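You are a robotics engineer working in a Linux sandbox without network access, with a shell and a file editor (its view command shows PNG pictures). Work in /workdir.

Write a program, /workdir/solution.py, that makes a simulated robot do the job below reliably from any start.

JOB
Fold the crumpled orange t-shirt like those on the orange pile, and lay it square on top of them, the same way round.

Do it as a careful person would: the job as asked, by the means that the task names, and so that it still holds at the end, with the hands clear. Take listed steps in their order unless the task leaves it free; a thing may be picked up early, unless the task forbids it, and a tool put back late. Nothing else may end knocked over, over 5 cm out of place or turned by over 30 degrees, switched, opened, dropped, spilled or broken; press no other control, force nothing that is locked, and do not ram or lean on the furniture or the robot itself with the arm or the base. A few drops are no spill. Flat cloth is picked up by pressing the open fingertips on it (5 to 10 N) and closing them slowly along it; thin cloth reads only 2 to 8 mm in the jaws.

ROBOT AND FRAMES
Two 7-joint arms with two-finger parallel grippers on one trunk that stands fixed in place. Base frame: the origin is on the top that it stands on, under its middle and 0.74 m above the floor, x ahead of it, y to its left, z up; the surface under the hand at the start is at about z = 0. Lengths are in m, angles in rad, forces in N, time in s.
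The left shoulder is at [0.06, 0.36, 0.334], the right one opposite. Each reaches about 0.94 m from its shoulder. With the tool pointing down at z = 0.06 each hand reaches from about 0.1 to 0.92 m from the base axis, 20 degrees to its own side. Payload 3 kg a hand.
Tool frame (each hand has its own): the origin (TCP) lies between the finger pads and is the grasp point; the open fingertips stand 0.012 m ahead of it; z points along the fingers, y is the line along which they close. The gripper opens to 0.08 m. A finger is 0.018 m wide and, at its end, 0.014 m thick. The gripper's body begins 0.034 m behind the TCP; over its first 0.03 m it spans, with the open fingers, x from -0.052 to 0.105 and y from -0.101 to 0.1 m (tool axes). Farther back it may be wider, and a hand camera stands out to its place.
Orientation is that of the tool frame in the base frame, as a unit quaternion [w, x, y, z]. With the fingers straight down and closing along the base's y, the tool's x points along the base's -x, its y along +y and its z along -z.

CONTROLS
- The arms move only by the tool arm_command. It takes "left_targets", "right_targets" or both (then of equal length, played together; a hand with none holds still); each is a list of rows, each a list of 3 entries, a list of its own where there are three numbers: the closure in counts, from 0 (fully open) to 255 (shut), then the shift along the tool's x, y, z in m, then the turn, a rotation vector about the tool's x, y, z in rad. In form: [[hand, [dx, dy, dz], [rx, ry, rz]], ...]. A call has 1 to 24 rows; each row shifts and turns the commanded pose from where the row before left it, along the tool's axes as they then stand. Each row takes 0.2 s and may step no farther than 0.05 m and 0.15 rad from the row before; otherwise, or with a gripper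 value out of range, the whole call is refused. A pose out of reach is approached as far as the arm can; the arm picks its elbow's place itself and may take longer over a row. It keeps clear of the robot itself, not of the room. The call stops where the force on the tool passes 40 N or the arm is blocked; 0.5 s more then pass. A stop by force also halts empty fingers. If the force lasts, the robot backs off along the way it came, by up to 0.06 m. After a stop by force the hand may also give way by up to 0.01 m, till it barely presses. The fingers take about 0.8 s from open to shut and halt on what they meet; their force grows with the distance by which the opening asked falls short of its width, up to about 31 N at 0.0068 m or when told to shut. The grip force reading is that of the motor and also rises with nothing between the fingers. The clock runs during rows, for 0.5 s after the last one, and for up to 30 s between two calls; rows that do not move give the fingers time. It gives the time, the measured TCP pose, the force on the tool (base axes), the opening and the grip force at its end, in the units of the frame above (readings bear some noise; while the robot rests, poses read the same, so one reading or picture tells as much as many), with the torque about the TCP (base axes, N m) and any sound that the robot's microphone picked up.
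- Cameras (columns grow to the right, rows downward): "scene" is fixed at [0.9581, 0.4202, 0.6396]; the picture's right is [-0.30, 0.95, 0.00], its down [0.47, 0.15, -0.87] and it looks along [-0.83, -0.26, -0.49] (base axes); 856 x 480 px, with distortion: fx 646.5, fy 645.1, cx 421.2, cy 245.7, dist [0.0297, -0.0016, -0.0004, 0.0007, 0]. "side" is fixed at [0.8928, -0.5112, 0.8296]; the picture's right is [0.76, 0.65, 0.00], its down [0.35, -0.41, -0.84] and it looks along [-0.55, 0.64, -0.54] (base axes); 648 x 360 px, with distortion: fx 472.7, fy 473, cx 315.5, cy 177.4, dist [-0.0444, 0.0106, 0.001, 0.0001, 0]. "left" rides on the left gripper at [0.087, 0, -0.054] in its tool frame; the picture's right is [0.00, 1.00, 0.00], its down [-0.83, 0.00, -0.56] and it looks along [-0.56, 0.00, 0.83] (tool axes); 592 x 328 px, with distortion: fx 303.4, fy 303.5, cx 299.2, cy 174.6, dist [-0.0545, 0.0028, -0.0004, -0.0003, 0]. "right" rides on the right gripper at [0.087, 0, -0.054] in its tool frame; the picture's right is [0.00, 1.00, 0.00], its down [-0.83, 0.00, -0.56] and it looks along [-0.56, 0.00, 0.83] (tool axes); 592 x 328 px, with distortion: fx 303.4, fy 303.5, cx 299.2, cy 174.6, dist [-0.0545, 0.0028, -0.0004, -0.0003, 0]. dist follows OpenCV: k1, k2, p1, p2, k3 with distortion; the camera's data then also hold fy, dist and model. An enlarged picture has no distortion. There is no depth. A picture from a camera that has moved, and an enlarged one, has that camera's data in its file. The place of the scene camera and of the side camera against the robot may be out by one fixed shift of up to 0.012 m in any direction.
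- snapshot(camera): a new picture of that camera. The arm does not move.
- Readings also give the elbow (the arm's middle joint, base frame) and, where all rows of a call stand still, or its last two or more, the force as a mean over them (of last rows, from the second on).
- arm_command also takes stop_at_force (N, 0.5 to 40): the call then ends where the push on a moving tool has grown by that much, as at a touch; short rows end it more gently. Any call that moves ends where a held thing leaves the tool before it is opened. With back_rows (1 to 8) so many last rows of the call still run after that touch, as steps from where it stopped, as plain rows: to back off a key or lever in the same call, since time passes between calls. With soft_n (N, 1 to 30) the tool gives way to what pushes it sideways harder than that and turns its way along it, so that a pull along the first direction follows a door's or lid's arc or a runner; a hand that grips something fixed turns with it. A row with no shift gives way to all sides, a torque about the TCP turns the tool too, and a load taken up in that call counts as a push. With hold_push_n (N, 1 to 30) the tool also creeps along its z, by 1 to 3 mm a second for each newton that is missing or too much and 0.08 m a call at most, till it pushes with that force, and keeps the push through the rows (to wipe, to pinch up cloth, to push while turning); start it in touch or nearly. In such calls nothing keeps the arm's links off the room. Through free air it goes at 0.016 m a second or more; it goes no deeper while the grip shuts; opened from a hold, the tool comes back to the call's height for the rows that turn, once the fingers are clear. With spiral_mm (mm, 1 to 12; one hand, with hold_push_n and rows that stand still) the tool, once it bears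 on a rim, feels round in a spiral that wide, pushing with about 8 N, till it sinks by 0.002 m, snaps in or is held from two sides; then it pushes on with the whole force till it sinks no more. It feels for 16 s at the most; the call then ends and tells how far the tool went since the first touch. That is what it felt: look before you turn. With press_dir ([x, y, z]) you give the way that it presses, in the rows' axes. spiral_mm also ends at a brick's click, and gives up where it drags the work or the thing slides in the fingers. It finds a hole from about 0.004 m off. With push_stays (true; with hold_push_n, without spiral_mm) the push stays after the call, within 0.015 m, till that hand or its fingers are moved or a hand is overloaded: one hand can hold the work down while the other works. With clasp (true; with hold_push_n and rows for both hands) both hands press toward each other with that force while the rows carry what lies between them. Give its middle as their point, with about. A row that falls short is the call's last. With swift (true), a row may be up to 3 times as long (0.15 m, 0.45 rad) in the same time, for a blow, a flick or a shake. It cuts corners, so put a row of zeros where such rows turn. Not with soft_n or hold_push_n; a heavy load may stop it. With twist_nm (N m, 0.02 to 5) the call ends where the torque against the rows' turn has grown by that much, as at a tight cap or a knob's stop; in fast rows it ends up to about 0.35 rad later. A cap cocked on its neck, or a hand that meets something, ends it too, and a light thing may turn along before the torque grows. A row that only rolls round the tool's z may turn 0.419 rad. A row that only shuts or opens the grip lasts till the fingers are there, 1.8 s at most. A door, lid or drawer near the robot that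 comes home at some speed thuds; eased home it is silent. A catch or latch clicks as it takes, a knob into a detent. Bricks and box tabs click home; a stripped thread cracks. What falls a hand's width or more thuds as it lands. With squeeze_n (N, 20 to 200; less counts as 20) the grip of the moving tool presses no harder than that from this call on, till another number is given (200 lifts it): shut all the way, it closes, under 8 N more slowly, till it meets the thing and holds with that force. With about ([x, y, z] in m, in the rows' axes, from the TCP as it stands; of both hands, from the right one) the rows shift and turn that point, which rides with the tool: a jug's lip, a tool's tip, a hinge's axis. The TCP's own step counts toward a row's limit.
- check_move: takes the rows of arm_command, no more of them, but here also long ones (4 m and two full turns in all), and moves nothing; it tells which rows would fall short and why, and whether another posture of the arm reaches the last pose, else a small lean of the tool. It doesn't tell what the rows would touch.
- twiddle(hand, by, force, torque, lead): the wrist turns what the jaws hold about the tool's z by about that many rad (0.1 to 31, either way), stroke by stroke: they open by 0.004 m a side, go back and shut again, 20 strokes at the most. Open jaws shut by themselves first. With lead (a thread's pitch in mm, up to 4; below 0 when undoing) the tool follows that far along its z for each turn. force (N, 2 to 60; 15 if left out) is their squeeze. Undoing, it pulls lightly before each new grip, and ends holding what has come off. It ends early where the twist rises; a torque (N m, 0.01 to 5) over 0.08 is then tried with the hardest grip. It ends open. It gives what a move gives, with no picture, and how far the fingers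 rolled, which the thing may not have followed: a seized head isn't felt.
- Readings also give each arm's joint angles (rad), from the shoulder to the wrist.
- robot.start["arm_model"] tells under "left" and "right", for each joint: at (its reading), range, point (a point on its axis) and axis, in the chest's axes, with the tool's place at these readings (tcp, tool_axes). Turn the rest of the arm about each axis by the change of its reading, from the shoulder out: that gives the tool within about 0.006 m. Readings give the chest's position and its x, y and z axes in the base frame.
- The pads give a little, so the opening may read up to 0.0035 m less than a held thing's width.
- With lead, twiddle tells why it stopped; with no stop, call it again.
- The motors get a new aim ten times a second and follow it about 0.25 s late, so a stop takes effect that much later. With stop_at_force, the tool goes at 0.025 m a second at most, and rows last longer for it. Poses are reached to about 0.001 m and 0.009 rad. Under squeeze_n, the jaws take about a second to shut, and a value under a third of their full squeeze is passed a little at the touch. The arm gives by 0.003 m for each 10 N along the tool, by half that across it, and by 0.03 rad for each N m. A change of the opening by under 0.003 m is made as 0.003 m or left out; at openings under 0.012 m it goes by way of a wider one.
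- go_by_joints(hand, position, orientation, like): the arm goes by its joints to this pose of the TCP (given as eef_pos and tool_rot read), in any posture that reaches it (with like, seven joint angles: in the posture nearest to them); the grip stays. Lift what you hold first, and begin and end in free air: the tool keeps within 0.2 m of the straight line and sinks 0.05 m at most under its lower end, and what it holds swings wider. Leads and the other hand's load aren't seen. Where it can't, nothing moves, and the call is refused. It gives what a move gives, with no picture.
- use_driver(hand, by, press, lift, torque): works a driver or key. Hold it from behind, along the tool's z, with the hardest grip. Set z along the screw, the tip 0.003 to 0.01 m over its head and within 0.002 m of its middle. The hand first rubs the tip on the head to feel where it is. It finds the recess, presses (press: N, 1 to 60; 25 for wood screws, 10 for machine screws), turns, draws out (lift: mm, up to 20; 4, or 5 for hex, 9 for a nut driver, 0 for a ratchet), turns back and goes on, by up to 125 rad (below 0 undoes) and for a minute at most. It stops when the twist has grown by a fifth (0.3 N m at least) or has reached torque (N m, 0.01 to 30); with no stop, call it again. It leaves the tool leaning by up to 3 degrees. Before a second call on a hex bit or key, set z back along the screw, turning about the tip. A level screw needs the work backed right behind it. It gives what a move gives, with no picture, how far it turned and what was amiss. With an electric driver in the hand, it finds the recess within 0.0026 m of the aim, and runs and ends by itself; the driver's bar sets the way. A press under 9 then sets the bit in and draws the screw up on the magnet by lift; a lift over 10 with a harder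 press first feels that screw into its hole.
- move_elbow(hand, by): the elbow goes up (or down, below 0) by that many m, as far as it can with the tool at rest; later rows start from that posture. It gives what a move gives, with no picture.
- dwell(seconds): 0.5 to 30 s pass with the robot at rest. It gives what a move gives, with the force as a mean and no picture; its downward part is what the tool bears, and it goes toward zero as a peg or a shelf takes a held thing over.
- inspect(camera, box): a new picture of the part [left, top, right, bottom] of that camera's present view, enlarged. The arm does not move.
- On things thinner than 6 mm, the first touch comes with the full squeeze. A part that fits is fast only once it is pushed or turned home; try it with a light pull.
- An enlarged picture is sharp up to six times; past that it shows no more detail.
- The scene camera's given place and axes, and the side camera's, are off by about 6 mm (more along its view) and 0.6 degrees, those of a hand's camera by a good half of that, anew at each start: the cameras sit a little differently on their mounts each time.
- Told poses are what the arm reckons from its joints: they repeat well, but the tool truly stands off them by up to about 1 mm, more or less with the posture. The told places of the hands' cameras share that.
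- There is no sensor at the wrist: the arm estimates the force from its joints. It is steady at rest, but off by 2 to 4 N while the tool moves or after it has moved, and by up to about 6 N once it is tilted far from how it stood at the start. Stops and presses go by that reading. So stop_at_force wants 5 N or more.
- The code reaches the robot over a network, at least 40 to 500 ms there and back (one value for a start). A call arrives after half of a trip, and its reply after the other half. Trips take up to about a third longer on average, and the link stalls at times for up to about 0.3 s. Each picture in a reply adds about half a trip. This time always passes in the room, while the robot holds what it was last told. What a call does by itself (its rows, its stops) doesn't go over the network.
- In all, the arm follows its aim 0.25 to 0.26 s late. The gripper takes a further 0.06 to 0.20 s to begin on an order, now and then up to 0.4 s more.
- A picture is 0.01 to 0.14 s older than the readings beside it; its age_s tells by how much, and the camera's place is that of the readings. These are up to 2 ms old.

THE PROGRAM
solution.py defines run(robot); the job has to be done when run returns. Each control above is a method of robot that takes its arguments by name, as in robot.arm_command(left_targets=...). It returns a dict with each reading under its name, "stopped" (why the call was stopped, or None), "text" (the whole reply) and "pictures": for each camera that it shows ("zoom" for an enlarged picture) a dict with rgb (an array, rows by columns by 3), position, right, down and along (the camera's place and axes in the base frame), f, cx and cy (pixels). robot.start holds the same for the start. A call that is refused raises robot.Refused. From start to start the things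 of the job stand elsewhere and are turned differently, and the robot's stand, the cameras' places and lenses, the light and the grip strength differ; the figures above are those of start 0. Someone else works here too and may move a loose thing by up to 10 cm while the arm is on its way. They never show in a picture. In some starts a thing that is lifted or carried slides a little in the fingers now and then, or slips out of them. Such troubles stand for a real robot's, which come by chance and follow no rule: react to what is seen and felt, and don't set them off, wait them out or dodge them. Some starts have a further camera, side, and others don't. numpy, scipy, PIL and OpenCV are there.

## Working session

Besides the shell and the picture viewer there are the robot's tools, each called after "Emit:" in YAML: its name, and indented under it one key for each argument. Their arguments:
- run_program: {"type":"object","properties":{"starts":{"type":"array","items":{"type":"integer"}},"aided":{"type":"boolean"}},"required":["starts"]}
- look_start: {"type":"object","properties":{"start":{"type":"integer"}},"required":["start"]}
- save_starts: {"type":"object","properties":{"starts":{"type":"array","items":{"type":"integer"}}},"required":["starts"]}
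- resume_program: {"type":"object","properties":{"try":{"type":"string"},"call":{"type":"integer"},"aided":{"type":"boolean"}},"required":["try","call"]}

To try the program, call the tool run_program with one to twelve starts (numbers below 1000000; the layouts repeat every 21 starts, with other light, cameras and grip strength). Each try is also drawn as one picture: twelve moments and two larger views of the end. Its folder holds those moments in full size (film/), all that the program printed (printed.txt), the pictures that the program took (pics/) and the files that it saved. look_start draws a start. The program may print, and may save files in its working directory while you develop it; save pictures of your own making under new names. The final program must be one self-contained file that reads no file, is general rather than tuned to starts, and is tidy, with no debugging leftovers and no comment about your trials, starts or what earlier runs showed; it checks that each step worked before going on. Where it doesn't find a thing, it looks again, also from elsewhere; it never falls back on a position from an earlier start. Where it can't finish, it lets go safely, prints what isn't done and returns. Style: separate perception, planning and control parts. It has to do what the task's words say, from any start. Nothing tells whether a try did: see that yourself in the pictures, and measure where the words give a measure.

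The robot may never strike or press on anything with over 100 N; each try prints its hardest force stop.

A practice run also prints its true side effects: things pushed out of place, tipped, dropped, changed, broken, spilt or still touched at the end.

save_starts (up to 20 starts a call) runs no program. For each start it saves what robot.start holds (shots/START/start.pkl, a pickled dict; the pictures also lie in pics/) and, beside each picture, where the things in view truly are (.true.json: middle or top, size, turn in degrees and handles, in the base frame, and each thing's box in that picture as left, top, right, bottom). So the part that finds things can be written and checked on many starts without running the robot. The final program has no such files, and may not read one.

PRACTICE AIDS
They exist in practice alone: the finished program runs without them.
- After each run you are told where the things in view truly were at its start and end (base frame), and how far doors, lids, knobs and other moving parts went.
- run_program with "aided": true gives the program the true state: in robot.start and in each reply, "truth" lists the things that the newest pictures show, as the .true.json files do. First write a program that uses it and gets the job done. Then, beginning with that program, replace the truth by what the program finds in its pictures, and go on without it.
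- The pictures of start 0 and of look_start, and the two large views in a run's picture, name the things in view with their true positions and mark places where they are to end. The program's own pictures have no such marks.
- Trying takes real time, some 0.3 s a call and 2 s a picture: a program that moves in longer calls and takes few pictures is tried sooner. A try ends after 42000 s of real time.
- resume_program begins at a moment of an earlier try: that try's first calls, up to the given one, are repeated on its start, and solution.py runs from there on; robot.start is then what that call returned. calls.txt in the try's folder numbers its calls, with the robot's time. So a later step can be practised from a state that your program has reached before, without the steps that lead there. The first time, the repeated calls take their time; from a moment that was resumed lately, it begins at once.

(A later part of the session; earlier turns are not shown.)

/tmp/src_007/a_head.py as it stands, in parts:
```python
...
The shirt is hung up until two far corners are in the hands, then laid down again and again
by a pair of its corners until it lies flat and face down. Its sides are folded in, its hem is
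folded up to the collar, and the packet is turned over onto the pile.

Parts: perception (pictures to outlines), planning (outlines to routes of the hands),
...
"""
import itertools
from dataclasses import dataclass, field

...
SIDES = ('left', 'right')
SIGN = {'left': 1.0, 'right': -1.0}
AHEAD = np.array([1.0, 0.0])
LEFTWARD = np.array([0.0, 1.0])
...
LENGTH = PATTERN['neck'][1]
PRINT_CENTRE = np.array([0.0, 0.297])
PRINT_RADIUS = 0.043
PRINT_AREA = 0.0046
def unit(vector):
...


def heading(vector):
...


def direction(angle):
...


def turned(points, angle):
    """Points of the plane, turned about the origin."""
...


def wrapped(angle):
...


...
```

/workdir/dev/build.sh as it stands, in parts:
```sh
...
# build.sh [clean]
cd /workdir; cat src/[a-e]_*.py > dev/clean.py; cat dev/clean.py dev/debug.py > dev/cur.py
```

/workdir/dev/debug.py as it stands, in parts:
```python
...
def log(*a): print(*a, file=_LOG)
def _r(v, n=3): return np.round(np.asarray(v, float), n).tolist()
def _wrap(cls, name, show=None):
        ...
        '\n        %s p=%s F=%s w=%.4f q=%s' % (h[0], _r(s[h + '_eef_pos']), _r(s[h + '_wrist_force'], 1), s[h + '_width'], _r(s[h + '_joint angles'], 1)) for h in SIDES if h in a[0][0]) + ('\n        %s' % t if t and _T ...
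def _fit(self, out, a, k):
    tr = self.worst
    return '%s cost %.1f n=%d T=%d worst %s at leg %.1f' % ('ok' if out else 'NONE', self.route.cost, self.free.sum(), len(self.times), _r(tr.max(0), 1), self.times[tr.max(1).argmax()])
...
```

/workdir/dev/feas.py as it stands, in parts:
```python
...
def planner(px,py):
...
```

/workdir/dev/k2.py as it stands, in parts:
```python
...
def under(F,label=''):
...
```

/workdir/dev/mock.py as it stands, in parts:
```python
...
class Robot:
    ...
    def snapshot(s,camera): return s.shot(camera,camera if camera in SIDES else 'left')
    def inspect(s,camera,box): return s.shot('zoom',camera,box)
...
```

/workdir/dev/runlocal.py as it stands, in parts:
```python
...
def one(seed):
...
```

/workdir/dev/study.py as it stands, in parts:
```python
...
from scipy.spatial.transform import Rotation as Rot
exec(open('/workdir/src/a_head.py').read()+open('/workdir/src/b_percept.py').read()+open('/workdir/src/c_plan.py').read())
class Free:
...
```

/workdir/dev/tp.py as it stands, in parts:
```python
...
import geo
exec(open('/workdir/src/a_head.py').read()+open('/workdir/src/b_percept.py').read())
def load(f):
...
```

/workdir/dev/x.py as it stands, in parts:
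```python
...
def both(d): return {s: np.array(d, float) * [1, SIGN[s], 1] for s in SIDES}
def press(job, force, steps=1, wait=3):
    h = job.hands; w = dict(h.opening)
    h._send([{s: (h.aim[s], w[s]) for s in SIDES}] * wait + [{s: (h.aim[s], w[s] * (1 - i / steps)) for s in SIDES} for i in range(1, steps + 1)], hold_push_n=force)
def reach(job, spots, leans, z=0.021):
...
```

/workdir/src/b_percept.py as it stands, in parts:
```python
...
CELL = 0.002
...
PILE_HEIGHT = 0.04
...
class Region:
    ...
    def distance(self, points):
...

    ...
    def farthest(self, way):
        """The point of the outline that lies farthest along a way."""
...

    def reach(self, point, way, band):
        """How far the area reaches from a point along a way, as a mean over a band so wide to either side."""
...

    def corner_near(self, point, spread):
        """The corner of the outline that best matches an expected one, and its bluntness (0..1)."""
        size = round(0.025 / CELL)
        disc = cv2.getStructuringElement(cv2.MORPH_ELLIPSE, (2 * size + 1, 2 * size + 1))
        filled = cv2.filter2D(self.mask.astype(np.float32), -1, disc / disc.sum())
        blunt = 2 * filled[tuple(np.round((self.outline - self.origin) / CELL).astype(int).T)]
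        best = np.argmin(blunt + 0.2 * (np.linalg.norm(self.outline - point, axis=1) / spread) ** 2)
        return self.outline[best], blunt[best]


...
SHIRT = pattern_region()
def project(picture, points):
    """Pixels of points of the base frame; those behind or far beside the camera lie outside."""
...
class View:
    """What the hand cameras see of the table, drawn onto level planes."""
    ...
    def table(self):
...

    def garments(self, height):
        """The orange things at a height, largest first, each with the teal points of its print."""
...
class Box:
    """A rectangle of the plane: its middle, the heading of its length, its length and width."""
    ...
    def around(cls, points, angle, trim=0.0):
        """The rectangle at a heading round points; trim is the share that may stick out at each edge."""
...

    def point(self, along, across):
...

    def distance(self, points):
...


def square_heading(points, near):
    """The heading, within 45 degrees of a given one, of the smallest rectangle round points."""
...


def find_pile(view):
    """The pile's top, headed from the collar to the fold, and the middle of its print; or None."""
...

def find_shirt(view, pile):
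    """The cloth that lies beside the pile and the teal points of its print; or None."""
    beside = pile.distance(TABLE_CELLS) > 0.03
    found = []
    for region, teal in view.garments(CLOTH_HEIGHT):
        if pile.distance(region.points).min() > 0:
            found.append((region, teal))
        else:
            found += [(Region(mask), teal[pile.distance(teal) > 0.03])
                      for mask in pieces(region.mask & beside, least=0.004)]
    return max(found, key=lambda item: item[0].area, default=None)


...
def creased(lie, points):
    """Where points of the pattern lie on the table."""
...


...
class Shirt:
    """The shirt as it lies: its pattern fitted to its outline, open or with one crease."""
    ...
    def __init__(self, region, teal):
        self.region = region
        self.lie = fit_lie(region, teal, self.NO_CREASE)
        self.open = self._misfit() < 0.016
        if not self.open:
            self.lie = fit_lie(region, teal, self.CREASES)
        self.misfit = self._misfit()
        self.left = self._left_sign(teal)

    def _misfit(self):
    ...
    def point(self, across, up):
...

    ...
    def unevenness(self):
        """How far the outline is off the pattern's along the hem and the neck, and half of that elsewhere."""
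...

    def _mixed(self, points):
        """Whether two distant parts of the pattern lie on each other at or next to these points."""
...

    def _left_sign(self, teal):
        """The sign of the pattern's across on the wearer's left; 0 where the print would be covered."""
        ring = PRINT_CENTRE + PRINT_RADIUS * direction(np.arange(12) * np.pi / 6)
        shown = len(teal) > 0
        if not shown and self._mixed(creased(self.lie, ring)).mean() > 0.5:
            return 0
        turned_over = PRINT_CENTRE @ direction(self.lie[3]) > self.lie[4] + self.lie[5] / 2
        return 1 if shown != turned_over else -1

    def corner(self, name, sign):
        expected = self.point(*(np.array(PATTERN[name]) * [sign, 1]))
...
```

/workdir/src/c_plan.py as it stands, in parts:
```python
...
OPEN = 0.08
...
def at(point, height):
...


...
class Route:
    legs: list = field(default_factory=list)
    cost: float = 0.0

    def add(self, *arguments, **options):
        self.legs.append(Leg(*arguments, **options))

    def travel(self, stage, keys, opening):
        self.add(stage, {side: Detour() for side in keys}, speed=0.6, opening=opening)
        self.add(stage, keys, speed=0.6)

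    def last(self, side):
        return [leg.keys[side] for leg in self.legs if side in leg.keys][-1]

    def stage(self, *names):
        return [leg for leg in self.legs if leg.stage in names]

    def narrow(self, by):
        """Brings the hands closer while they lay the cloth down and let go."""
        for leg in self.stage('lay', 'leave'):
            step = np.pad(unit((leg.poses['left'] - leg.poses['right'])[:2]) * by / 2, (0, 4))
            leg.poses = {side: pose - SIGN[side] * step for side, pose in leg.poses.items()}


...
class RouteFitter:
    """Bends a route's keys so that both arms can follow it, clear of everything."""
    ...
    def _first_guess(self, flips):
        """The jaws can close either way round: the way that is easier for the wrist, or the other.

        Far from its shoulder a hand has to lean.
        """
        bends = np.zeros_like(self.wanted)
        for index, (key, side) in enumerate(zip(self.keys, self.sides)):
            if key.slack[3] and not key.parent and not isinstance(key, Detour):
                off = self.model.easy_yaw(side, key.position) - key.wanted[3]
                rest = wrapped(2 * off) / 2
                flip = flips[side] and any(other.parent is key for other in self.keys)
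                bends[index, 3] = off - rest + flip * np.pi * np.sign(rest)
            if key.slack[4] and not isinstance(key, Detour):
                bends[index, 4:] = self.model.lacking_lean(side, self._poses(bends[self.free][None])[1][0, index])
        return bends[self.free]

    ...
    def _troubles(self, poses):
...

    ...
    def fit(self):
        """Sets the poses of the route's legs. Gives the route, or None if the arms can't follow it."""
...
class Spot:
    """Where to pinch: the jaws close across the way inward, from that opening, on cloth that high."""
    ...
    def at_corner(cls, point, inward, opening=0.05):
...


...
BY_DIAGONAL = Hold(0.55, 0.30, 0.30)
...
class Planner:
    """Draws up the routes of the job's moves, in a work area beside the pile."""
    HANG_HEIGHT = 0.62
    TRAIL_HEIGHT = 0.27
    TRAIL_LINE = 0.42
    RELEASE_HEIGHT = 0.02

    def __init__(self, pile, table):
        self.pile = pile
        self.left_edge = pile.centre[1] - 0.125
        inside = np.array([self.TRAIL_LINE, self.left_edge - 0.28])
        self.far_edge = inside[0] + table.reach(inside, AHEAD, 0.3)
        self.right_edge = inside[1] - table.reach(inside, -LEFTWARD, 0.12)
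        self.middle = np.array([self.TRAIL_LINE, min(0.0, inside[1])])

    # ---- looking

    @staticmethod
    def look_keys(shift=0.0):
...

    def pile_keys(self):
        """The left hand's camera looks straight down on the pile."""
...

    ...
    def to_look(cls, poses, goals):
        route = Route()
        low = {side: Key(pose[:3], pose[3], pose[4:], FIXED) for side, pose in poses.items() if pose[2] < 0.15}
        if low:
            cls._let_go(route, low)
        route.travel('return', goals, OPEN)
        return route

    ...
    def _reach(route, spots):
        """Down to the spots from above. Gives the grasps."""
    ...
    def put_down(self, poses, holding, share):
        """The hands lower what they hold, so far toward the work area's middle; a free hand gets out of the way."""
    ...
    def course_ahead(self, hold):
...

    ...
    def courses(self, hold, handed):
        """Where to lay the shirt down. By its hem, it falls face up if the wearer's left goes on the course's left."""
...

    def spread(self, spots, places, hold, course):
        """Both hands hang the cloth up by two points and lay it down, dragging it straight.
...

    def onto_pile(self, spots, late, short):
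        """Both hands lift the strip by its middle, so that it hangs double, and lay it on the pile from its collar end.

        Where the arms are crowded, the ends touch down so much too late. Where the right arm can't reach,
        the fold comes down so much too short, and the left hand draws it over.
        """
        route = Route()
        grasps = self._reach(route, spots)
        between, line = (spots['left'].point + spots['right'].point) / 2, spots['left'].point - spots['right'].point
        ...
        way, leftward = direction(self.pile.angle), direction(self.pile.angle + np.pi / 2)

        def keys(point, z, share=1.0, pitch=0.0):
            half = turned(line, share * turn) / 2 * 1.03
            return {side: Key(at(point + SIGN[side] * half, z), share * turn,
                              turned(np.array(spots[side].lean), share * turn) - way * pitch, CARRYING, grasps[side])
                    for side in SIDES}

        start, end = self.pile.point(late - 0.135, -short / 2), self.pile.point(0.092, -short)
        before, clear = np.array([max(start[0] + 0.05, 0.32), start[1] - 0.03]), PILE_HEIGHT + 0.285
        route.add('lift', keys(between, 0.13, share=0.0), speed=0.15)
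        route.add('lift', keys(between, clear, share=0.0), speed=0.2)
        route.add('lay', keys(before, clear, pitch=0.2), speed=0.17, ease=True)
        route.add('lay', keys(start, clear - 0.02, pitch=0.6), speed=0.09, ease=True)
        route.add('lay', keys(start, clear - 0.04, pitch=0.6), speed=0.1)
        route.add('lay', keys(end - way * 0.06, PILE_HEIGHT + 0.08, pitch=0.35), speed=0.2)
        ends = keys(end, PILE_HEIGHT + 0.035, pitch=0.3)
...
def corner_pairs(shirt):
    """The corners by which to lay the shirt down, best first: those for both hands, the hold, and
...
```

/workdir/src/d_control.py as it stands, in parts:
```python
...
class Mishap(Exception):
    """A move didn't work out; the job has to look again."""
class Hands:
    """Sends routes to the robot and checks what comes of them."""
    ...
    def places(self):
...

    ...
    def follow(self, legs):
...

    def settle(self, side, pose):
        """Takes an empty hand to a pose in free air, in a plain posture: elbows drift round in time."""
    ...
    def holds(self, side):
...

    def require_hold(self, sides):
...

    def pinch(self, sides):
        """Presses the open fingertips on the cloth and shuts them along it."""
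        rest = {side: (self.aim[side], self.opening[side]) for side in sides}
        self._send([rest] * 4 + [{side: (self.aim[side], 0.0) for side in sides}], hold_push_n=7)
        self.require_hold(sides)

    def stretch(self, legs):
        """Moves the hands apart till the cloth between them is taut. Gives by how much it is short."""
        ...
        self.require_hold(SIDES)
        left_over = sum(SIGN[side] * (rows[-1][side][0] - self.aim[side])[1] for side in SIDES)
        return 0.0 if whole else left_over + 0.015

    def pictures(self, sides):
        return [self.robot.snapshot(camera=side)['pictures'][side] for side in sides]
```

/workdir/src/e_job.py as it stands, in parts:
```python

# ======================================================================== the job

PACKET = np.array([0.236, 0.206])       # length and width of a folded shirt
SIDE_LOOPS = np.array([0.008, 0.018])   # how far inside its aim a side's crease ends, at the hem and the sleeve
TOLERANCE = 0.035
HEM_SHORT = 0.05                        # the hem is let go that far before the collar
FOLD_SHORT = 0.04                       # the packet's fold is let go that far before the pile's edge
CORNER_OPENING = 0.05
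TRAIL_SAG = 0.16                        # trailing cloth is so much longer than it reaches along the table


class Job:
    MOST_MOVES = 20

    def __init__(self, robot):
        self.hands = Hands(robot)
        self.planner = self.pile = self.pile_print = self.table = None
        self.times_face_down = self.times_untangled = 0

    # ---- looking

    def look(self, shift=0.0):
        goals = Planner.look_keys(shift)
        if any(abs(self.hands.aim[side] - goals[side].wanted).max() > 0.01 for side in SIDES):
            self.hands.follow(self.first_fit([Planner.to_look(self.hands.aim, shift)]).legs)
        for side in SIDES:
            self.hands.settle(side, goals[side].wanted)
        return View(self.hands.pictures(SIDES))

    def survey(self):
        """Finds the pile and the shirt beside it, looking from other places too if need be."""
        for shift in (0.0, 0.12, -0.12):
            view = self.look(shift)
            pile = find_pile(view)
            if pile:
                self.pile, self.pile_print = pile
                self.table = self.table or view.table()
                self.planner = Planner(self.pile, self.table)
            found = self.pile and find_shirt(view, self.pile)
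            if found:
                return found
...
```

```bash
cd /workdir; python3 - <<'EOF'
def sub(f,*pairs):
    s=open(f).read()
    for a,b in pairs:
        assert a in s,(f,a); s=s.replace(a,b)
    open(f,'w').write(s)
sub('src/a_head.py',('''by a pair of its corners until it lies flat and face down. Its sides are folded in, its hem is
folded up to the collar, and the packet is turned over onto the pile.
''','''by a pair of its corners until it lies flat and face up. Both its sides are tucked under. The
strip is lifted by its middle, so that it hangs double, and laid on the pile with the collar on top.
'''))
sub('src/b_percept.py',
('''    def corner_near(self, point, spread):
        """The corner of the outline that best matches an expected one, and its bluntness (0..1)."""
        size = round(0.025 / CELL)
        disc = cv2.getStructuringElement(cv2.MORPH_ELLIPSE, (2 * size + 1, 2 * size + 1))
        filled = cv2.filter2D(self.mask.astype(np.float32), -1, disc / disc.sum())
        blunt = 2 * filled[tuple(np.round((self.outline - self.origin) / CELL).astype(int).T)]
        best = np.argmin(blunt + 0.2 * (np.linalg.norm(self.outline - point, axis=1) / spread) ** 2)
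        return self.outline[best], blunt[best]
''','''    @functools.cached_property
    def bluntness(self):
        """For each point of the outline: 1 on a straight edge, 0.5 at a square corner."""
        size = round(0.025 / CELL)
        disc = cv2.getStructuringElement(cv2.MORPH_ELLIPSE, (2 * size + 1, 2 * size + 1))
        filled = cv2.filter2D(self.mask.astype(np.float32), -1, disc / disc.sum())
        return 2 * filled[tuple(np.round((self.outline - self.origin) / CELL).astype(int).T)]

    def corner_near(self, point, spread):
        """The corner of the outline that best matches an expected one, and its bluntness."""
        best = np.argmin(self.bluntness + 0.2 * (np.linalg.norm(self.outline - point, axis=1) / spread) ** 2)
        return self.outline[best], self.bluntness[best]

    def tip(self, way):
        """A sharp corner far along a way, and a merit for being both."""
        merits = (self.outline - self.centre) @ way - 0.12 * self.bluntness
        return self.outline[merits.argmax()], merits.max()
'''),
('''        self.left = self._left_sign(teal)
''','''        turned_over = PRINT_CENTRE @ direction(self.lie[3]) > self.lie[4] + self.lie[5] / 2
        self.left = 1 if (len(teal) > 0) != turned_over else -1     # the pattern's side on the wearer's left
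'''),
('''    def _left_sign(self, teal):
        """The sign of the pattern's across on the wearer's left; 0 where the print would be covered."""
        ring = PRINT_CENTRE + PRINT_RADIUS * direction(np.arange(12) * np.pi / 6)
        shown = len(teal) > 0
        if not shown and self._mixed(creased(self.lie, ring)).mean() > 0.5:
            return 0
        turned_over = PRINT_CENTRE @ direction(self.lie[3]) > self.lie[4] + self.lie[5] / 2
        return 1 if shown != turned_over else -1

''',''),
('''def find_shirt(view, pile):''','''def misplacement(view, pile, pile_print):
    """How far a shirt on the pile sticks out over an edge, and how far its print is off the pile's."""
    for region, teal in view.garments(PILE_HEIGHT + 0.015):
        if region.distance(pile.centre) < 0 and len(teal) * CELL ** 2 > 0.4 * PRINT_AREA:
            box = Box.around(region.points, pile.angle, trim=0.002)
            overhang = abs(turned(box.centre - pile.centre, -pile.angle)) + (box.size - pile.size) / 2
            return overhang.max(), abs(turned(teal.mean(0) - pile_print, -pile.angle)).max()
    return np.inf, np.inf


def find_shirt(view, pile):'''))
sub('src/a_head.py',('import itertools\n','import functools\n'))
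sub('src/c_plan.py',
('''    legs: list = field(default_factory=list)
''','''    """Legs, one after the other. Where it is reversible, the jaws may take the cloth either way round."""
    legs: list = field(default_factory=list)
    reversible: bool = True
'''),
('''                rest = wrapped(2 * off) / 2
                flip = flips[side] and any(other.parent is key for other in self.keys)
''','''                rest = wrapped(2 * off) / 2 if self.route.reversible else wrapped(off)
                flip = flips[side] and self.route.reversible and any(other.parent is key for other in self.keys)
'''),
('''        route = Route()
        grasps = self._reach(route, spots)
        between, line = (spots''','''        route = Route(reversible=False)
        grasps = self._reach(route, spots)
        between, line = (spots'''),
('''    def onto_pile(self, spots, late, short):''','''    def allowances(self, right_shoulder):
        """Pairs of late and short for the way onto the pile, the least first."""
        ahead, leftward = self.pile.point(self.LAST_ON_PILE, -self.GRIP_APART / 2) - right_shoulder[:2]
        short = max(leftward - np.sqrt(self.FARTHEST ** 2 - ahead ** 2), 0)
        late = max(self.NEAREST - self.pile.point(self.FIRST_ON_PILE, 0)[0], 0)
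        return [(late + later, short + shorter)
                for later, shorter in ((0, 0), (0.01, 0), (0, 0.015), (0.02, 0), (0.01, 0.03), (0.03, 0.03))]

    def onto_pile(self, spots, late, short):'''),
('self.pile.point(late - 0.135, -short / 2), self.pile.point(0.092, -short)','self.pile.point(self.FIRST_ON_PILE + late, -short / 2), self.pile.point(self.LAST_ON_PILE, -short)'),
('''    RELEASE_HEIGHT = 0.02
''','''    RELEASE_HEIGHT = 0.02
    GRIP_APART = 0.144                          # the hands' distance on the strip's middle
    FIRST_ON_PILE, LAST_ON_PILE = -0.135, 0.092     # their way, from the pile's middle
    NEAREST, FARTHEST = 0.155, 0.9              # their limits there: ahead of the base, and from the right shoulder
'''))
sub('src/d_control.py',
('def pinch(self, sides):','def pinch(self, sides, force):'),('hold_push_n=7','hold_push_n=force'),
('''        left_over = sum(SIGN[side] * (rows[-1][side][0] - self.aim[side])[1] for side in SIDES)
''','''        left_over = sum(np.linalg.norm((rows[-1][side][0] - self.aim[side])[:2]) for side in SIDES)
'''),
('''        return [self.robot.snapshot(camera=side)['pictures'][side] for side in sides]


''','''        return [self.robot.snapshot(camera=side)['pictures'][side] for side in sides]
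'''))
open('src/e_job.py','w').write('''

# ======================================================================== the job

FOLD_LINES = (0.102, 0.094)     # from the shirt's middle to a side's fold, at the hem and at the shoulder
STRIP = np.array([LENGTH - 0.01, 0.195])
FOLD_BELOW_COLLAR = 0.236
TRAIL_SAG = 0.16                # trailing cloth is so much longer than it reaches along the table
OVERHANG, PRINT_OFF = 0.022, 0.025


class Job:
    MOST_MOVES = 60
    MOST_LAYS = 5               # without hanging the shirt up anew
    LAST_RESTART, LAST_MOVE = 900, 1300     # by the robot's clock

    def __init__(self, robot):
        self.hands = Hands(robot)
        self.planner = self.pile = self.pile_print = self.table = None
        self.lays = self.times_face_up = self.times_untangled = 0

    # ---- looking

    def look(self, goals, cameras=SIDES):
        if any(abs(self.hands.aim[side] - goals[side].wanted).max() > 0.01 for side in SIDES):
            route = Planner.to_look(self.hands.aim, goals)
            self.hands.follow(route.legs if self.hands.fit(route, self.pile) else route.stage('leave'))
        for side in SIDES:
            self.hands.settle(side, goals[side].wanted)
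        return View(self.hands.pictures(cameras))

    def note_pile(self, pile, pile_print):
        self.pile, self.pile_print = pile, pile_print
        self.planner = Planner(pile, self.table)

    def survey(self):
        """Finds the pile and the shirt beside it, looking from other places too if need be.

        Gives the shirt's region and the points of its print, or None if there is only the pile.
        """
        for shift in (0.0, 0.12, -0.12):
            view = self.look(Planner.look_keys(shift))
            pile = find_pile(view)
            self.table = self.table or view.table()
            found = (pile or self.pile) and find_shirt(view, pile[0] if pile else self.pile)
            if pile and (found or not self.pile):
                self.note_pile(*pile)
            if found:
                return found
        if not self.pile:
            raise Mishap('the pile is not to be seen')
        return None

    def face_up_shirt(self):
        """The shirt's region and the middle of its print."""
        found = self.survey()
        if not found or len(found[1]) * CELL ** 2 < 0.5 * PRINT_AREA:
            raise Mishap('the print no longer shows')
        return found[0], found[1].mean(0)

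    # ---- moving

    def first_fit(self, routes):
        for route in routes:
            if self.hands.fit(route, self.pile):
                return route
        raise Mishap('the arms cannot follow the route')

    def best_fit(self, routes):
        fitted = [route for route in routes if self.hands.fit(route, self.pile)]
        if not fitted:
            raise Mishap('the arms cannot follow the route')
        return min(fitted, key=lambda route: route.cost)

    def take(self, route, sides, force=7):
        """Reaches for the cloth, pinches it and lifts it."""
        self.hands.follow(route.stage('reach'))
        self.hands.pinch(sides, force)
        self.hands.follow(route.stage('lift'))
        self.hands.require_hold(sides)

    def carry(self, route, sides=SIDES, force=7):
        """Follows a route from the pinch to its end."""
        self.take(route, sides, force)
        if route.stage('stretch'):
            route.narrow(self.hands.stretch(route.stage('stretch')))
        self.hands.follow(route.stage('lay'))
        self.hands.require_hold(route.stage('lay')[-1].keys)
        self.hands.follow(route.stage('leave', 'return'))

    def recover(self):
        """Puts down what the hands hold."""
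        holding = [side for side in SIDES if self.hands.holds(side)]
        if holding and max(self.hands.places[side][2] for side in holding) > 0.09:
            for share in (1.0, 0.5, 0.0):
                route = self.planner.put_down(self.hands.aim, holding, share)
                if self.hands.fit(route, self.pile):
                    return self.hands.follow(route.legs)

    # ---- spreading the shirt

    def outer_spots(self, region):
        """Spots at the tips of a heap, the best first; a new one leads after each hang that led nowhere."""
        tips = []
        for tip, _ in sorted(map(region.tip, direction(np.arange(12) * np.pi / 6)), key=lambda found: -found[1]):
            if self.table.distance(tip) < -0.02 and all(np.linalg.norm(tip - other) > 0.06 for other in tips):
                tips.append(tip)
        first = self.times_untangled % max(len(tips), 1)
        return [Spot.at_corner(tip, region.inward(tip)) for tip in tips[first:] + tips[:first]]

    def fetch(self, spots):
        self.carry(self.first_fit(map(self.planner.fetch, spots)), ['left'])

    def fetch_from_pile(self):
        self.times_untangled += 1
        along = (-0.05, 0.0, 0.05)[self.times_untangled % 3]
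        self.fetch(Spot(self.pile.point(along, 0), way, PILE_HEIGHT + 0.025) for way in (AHEAD, LEFTWARD))

    def trail(self, route):
        """Hangs the shirt up and trails it. Gives a spot at the trailing end and its distance from the hand."""
        self.take(route, ['right'])
        self.hands.follow(route.stage('lay'))
        self.hands.require_hold(['right'])
        found = find_shirt(View(self.hands.pictures(['left'])), self.pile)
        if not found:
            raise Mishap('the trailing cloth is not to be seen')
        end = found[0].tip(LEFTWARD)[0]
        length = np.linalg.norm(self.hands.places['right'][:2] - end) + TRAIL_SAG
        return Spot.at_corner(end, found[0].inward(end), opening=0.04), length

    def untangle(self, region):
        """Whatever it hangs from, the lowest point of a shirt is a corner. Twice over, that gives
        two corners far apart, by which it is laid down with a single crease.
        """
        spots = self.outer_spots(region)
        self.times_untangled += 1
        self.lays = 0
        route = next((route for route in map(self.planner.trail, spots) if self.hands.fit(route, self.pile)), None)
        if not route:
            return self.fetch(spots)
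        for enough in (0.5, 0.46, 0.45, 0.43, 0.0):
            spot, length = self.trail(route)
            if length > enough:
                break
            self.hands.follow(route.stage('leave'))
            route = self.first_fit([self.planner.trail(spot)])
        course = self.planner.course_ahead(BY_DIAGONAL)
        self.carry(self.first_fit([self.planner.spread({'left': spot}, self.hands.places, BY_DIAGONAL, course)]), ['left'])
        self.times_untangled = 0

    def lay_again(self, shirt):
        """Lays the shirt down by the best pair of its corners that can be taken. Tells whether there was one."""
        if self.lays >= self.MOST_LAYS or not shirt.open and shirt.misfit > 0.011:
            return False
        for corners, hold, handed in corner_pairs(shirt):
            spots = {side: Spot.at_corner(corner.point, corner.inward) for side, corner in corners.items()}
            for course in self.planner.courses(hold, handed):
                route = self.planner.spread(spots, self.hands.places, hold, course)
                if self.hands.fit(route, self.pile):
                    self.lays += 1
                    self.carry(route)
                    return True
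        return False

    # ---- folding it

    def ready_to_fold(self, shirt):
        """Whether it lies flat, face up and turned like the pile or across it. Each time, a little more is put up with."""
        if not (shirt.open and shirt.left == 1 and abs(wrapped(heading(-shirt.up) - self.pile.angle)) < 1.9):
            return False
        self.times_face_up += 1
        return shirt.unevenness() < min(0.022 + 0.008 * self.times_face_up, 0.04)

    def tuck(self, region, middle, up, outward):
        """Tucks one side under; middle is that of the print."""
        hem, shoulder = middle - 0.2 * up + FOLD_LINES[0] * outward, middle + 0.05 * up + FOLD_LINES[1] * outward
        spots = [Spot(hem - up * (region.reach(hem, -up, 0.01) - 0.014), up),
                 Spot(shoulder + up * (region.reach(shoulder, up, 0.01) - 0.02), up)]
        self.carry(self.best_fit(self.planner.tuck(dict(zip(order, spots)), outward) for order in (SIDES, SIDES[::-1])))

    def tuck_sides(self, shirt, middle):
        """Tucks both sides under, a second time if need be. Gives the strip's region and its box."""
        region, across = shirt.region, turned(shirt.up, np.pi / 2)
        hem = shirt.point(0, 0.07)
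        hem = hem + across * (region.reach(hem, across, 0.03) - region.reach(hem, -across, 0.03)) / 2
        up = unit(middle - hem)
        for outward in turned(up, np.array([np.pi / 2, -np.pi / 2])):
            for _ in range(2):
                self.tuck(region, middle, up, outward)
                region, middle = self.face_up_shirt()
                if (region.farthest(outward) - middle) @ outward < max(FOLD_LINES) + 0.025:
                    break
        strip = Box.around(region.points, square_heading(region.points, heading(up)), trim=0.03)
        if (abs(strip.size - STRIP) > [0.04, 0.025]).any() or strip.distance(region.outline).max() > 0.025:
            raise Mishap(f'with its sides tucked under, the shirt measures {strip.size[0]:.3f} by {strip.size[1]:.3f} m')
        return region, strip

    def place(self, region, strip):
        """Folds the strip in half on its way onto the pile. The wide, firm pinch takes the tucked sides too."""
        pile = find_pile(self.look(self.planner.pile_keys(), ['left']))
        if pile:
            self.note_pile(*pile)
        up = direction(strip.angle)
        middle = strip.centre + up * ((region.farthest(up) - strip.centre) @ up - FOLD_BELOW_COLLAR)
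        spots = {}
        for side in SIDES:
            inward = turned(up, SIGN[side] * np.pi / 2)
            out = min(Planner.GRIP_APART / 2, region.reach(middle, -inward, 0.03) - 0.018)
            spots[side] = Spot(middle - out * inward, inward, 0.003, OPEN, 0.2 * inward)
        allowances = self.planner.allowances(self.hands.model.shoulders[1])
        self.carry(self.first_fit(self.planner.onto_pile(spots, *allowance) for allowance in allowances), force=10)

    def check_pile(self):
        """What is amiss with the shirt on the pile, or None."""
        overhang, print_off = misplacement(self.look(self.planner.pile_keys(), ['left']), self.pile, self.pile_print)
        if overhang > OVERHANG or print_off > PRINT_OFF:
            return f'on the pile it sticks out by {overhang:.3f} m and its print is off by {print_off:.3f} m'
        return None

    # ---- the whole

    def advance(self):
        """Makes the next move that the shirt's state calls for. Tells whether it was laid on the pile."""
        found = self.survey()
        if not found:
            self.fetch_from_pile()
            return False
        region, teal = found
        shirt = Shirt(region, teal) if region.area > 0.45 * SHIRT.area else None
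        if shirt and self.ready_to_fold(shirt):
            self.lays = self.MOST_LAYS
            self.place(*self.tuck_sides(shirt, teal.mean(0)))
            return True
        if not (shirt and self.lay_again(shirt)):
            self.untangle(region)
        return False

    def let_go(self):
        try:
            self.recover()
            self.look(Planner.look_keys())
        except Mishap as mishap:
            print('The hands did not get back to rest:', mishap)

    def run(self):
        problem = 'it does not come to lie flat'
        for _ in range(self.MOST_MOVES):
            try:
                self.recover()
                if self.advance():
                    problem = self.check_pile()
                    if not problem:
                        print('The shirt lies folded on its pile.')
                        return
                    if self.hands.state['clock'] > self.LAST_RESTART:
                        break
                    print('Starting over:', problem)
                    self.fetch_from_pile()
            except Mishap as mishap:
                problem = mishap
                print('Trying again:', mishap)
            if self.hands.state['clock'] > self.LAST_MOVE:
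                break
        self.let_go()
        print('Not done: the shirt does not lie neatly folded on its pile;', problem)


def run(robot):
    Job(robot).run()
''')
s=open('dev/debug.py').read()
a=s.index('def _fit(')
s=s[:a]+'''_troubles = RouteFitter._troubles
def _kept(self, poses):
    self.last = _troubles(self, poses); return self.last
RouteFitter._troubles = _kept
def _fit(self, out, a, k):
    tr = self.last[0]
    return '%s cost %.1f worst %s at leg %.1f' % ('ok' if out else 'NONE', self.route.cost, _r(tr.max(0), 1), self.times[tr.max(1).argmax()])
_T0 = _time.time(); _TRUTH = True; _LIMIT = 5400; _ONCE = True; _FILM = True
_wrap(Hands, '_send', _sent); _wrap(RouteFitter, 'fit', _fit)
_wrap(Hands, 'stretch', lambda s, o, a, k: 'short by %.3f' % o)
_wrap(Job, 'trail', lambda s, o, a, k: 'length %.3f tail %s' % (o[1], _r(o[0].point)))
_wrap(Shirt, '__init__', lambda s, o, a, k: 'area %.2f open %d misfit %.1f uneven %.0f left %d teal %.4f lie %s %s' % (s.region.area / SHIRT.area, s.open, s.misfit * 1e3, s.unevenness() * 1e3, s.left, len(a[1]) * CELL ** 2, _r(s.lie, 2), [(n[0], g, _r(c.point), _r(c.doubt, 1)) for n in ('hem', 'sleeve') for g in (1, -1) for c in [s.corner(n, g)]]))
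_wrap(Job, 'survey', lambda s, o, a, k: 'area %.2f' % (o[0].area / SHIRT.area) if o else 'nothing')
_note = Job.note_pile
def _noted(s, *a):
    _note(s, *a); log('   pile %s %.1f %s print %s' % (_r(s.pile.centre), np.degrees(s.pile.angle), _r(s.pile.size), _r(s.pile_print)))
Job.note_pile = _noted
for _n in ('untangle', 'lay_again', 'place', 'fetch'): _wrap(Job, _n)
_wrap(Job, 'tuck', lambda s, o, a, k: 'middle %s up %s' % (_r(a[1]), _r(a[2])))
_wrap(Job, 'tuck_sides', lambda s, o, a, k: 'strip %s %.1f %s out %.3f widths %s' % (_r(o[1].centre), np.degrees(o[1].angle), _r(o[1].size), o[1].distance(o[0].outline).max(),
      [[int(1e3 * o[0].reach(o[1].point(x, 0), direction(o[1].angle + g * np.pi / 2), 0.01)) for g in (-1, 1)] for x in (-.2, -.1, 0, .1, .18)]))
_wrap(Planner, 'spread', lambda s, o, a, k: '%s %s %s' % ({h: _r(p.point) for h, p in a[0].items()}, a[2].span, _r([a[3].start, a[3].end], 2)))
_wrap(Planner, 'onto_pile', lambda s, o, a, k: '%s %s' % ({h: _r(p.point) for h, p in a[0].items()}, _r(a[1:])))
_misplacement = misplacement
def misplacement(view, pile, pile_print):
    for region, teal in view.garments(PILE_HEIGHT + 0.015):
        if region.distance(pile.centre) < 0:
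            p = turned(region.points - pile.centre, -pile.angle)
            log('   TOP edges out (near, right, far, left)', _r(np.r_[-p.min(0), p.max(0)] - np.tile(pile.size / 2, 2)), 'print', _r(teal.mean(0) - pile_print) if len(teal) else None, len(teal) * CELL ** 2)
    return _misplacement(view, pile, pile_print)
_advance = Job.advance
def _limited(self):
    if _time.time() - _T0 > _LIMIT: raise SystemExit
    return _advance(self)
Job.advance = _limited
def zoom(robot, point, half=0.17):
    for camera in ('scene', 'side'):
        try:
            if camera not in _CAMS: _CAMS[camera] = robot.start.get('pictures', {}).get(camera) or robot.snapshot(camera=camera)['pictures'][camera]
            p = _CAMS[camera]; u, v = project(p, np.array(point, float)); s = p['f'] * half / np.linalg.norm(np.array(point) - p['position']); H, W = p['rgb'].shape[:2]
            robot.inspect(camera=camera, box=[int(max(u - s, 0)), int(max(v - s * .65, 0)), int(min(u + s, W - 1)), int(min(v + s * .65, H - 1))])
        except Exception as e: log('zoom failed', str(e)[:60])
_CAMS = {}
_check = Job.check_pile
def _checked(self):
    out = _check(self); log('   check', out)
    if _FILM: zoom(self.hands.robot, at(self.pile.centre, 0.05), 0.22)
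    if out and _ONCE: print('check:', out); raise SystemExit
    return out
Job.check_pile = _checked
_run = run
def run(robot):
    try: _run(robot)
    except SystemExit: print('stopped early')
'''
open('dev/debug.py','w').write(s)
EOF
dev/build.sh; python3 dev/runlocal.py 3 2 -k "dict(bendk=.006,layers=1,h=.014,flat=(.44,0,1.5708,True))"; grep -v -E "^        |_send" local/2/log.txt | cut -c1-230
```

```text
2 sim 68s busy 40s real 47s {'ok': False, 'edges': [13, -32, -10, 13], 'neck': [-104, -8], 'top': 0.0, 'zmax': 0.114} warn 0 | stopped early 
3 sim 401s busy 0s real 134s {'ok': False, 'edges': [-46, -540, 189, -219], 'neck': [-167, -377], 'top': 0.0, 'zmax': 0.002} warn 0 | RuntimeError: shirt lost or time up ^^^^^^^^^
  File "/workdir/dev/mock.py", line 205, in go_by_joints
    json.dumps([position,orientation,like]); s.begin(); h=s.H[hand]; R=Rot.from_quat(np.roll(orientation,-1)).as_matrix(); p=np.array(position)
                                             ~~~~~~~^^
  File "/workdir/dev/mock.py", line 162, in begin
    if s.c.x[:,2].max()<-.3 or np.ptp(s.c.x[:,:3],axis=0).max()<.08 or s.t>400: raise RuntimeError('shirt lost or time up')
                                                                                ^^^^^^^^^^^^^^^^^^^^^^^^^^^^^^^^^^^^^^^^^^^
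RuntimeError: shirt lost or time up

>> survey t=0.0
   fit ok cost 0.0 worst [0.0, 0.0, 0.0, 0.0, 0.0, 0.0] at leg 0.3 cpu 0.1
   pile [0.366, 0.586] 1.1 [0.236, 0.201] print [0.427, 0.587]
   survey area 0.97 cpu 1.7
   __init__ area 0.97 open 1 misfit 2.7 uneven 6 left 1 teal 0.0044 lie [0.68, 0.01, 1.57, 0.0, 1.0, 0.03, 0.0, 0.0] [('h', 1, [0.682, 0.176], 0.2), ('h', -1, [0.68, -0.164], 0.2), ('s', 1, [0.33, 0.266], 1.1), ('s', -1, [0.336, -
>> tuck_sides t=3.2
>> tuck t=3.2
   fit ok cost 1.4 worst [0.3, 0.8, 0.0, 0.0, 0.0, 0.0, 0.0, 0.0] at leg 12.0 cpu 0.9
   fit ok cost 0.0 worst [0.0, 0.0, 0.0, 0.0, 0.0, 0.0, 0.0, 0.0] at leg 0.3 cpu 1.4
   tuck middle [0.387, 0.006] up [-1.0, -0.002] cpu 9.7
>> survey t=19.9
   pile [0.366, 0.586] 1.2 [0.236, 0.202] print [0.427, 0.587]
   survey area 0.71 cpu 1.8
>> tuck t=19.9
   fit ok cost 0.0 worst [0.0, 0.0, 0.0, 0.0, 0.0, 0.0, 0.0, 0.0] at leg 0.3 cpu 2.3
   fit ok cost 1.7 worst [0.9, 0.0, 0.0, 0.0, 0.0, 0.0, 0.0, 0.0] at leg 12.0 cpu 0.9
   tuck middle [0.386, -0.02] up [-1.0, -0.002] cpu 10.3
>> survey t=37.7
   pile [0.367, 0.585] 1.1 [0.236, 0.201] print [0.427, 0.587]
   survey area 0.52 cpu 1.5
   tuck_sides strip [0.452, -0.001] -179.0 [0.454, 0.201] out 0.012 widths [[101, 100], [100, 99], [98, 99], [100, 99], [99, 100]] cpu 23.3
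>> place t=37.7
   fit ok cost 0.0 worst [0.0, 0.0, 0.0, 0.0, 0.0, 0.0, 0.0, 0.0] at leg 0.5 cpu 0.2
   pile [0.367, 0.584] 1.1 [0.234, 0.201] print [0.428, 0.585]
   onto_pile {'left': [0.452, 0.071], 'right': [0.454, -0.073]} [0.0, 0.067] cpu 0.0
   fit ok cost 7.0 worst [0.0, 1.0, 0.0, 0.0, 0.0, 0.0, 0.0, 0.0] at leg 18.2 cpu 0.7
   TOP edges out (near, right, far, left) [-0.004, 0.026, -0.002, 0.016] print [-0.024, 0.011] 0.0013599999999999999
   check on the pile it sticks out by inf m and its print is off by inf m
zoom failed 'scene'
zoom failed 'side'
```

```bash
cd /workdir; ls; ls dev dev/src 2>/dev/null; wc -l dev/src/* 2>/dev/null; cat dev/build.sh
```

```text
dev
local
pics
runs
shots
solution.py
src
start0
dev:
build.sh
clean.py
cloth.py
cur.py
debug.py
e1.py
e2.py
e3.py
e4.py
f1.py
f2.py
feas.py
geo.py
h2.py
heaps
jit.py
k1.py
k10.py
k2.py
k3.py
k4.py
k5.py
k6.py
k7.py
k8.py
k9.py
kin.py
lay2.py
lib0.py
mock.py
mockstrip.py
mont.py
ov.py
pilecheck.py
probe8.py
runlocal.py
sheet.py
solution_009.py
src_old
study.py
t.py
tops.py
tp.py
x.py
x1.py
x2.py
x3.py
xm.py
xm2.py
#!/bin/bash
# build.sh [clean]
cd /workdir; cat src/[a-e]_*.py > dev/clean.py; cat dev/clean.py dev/debug.py > dev/cur.py
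```

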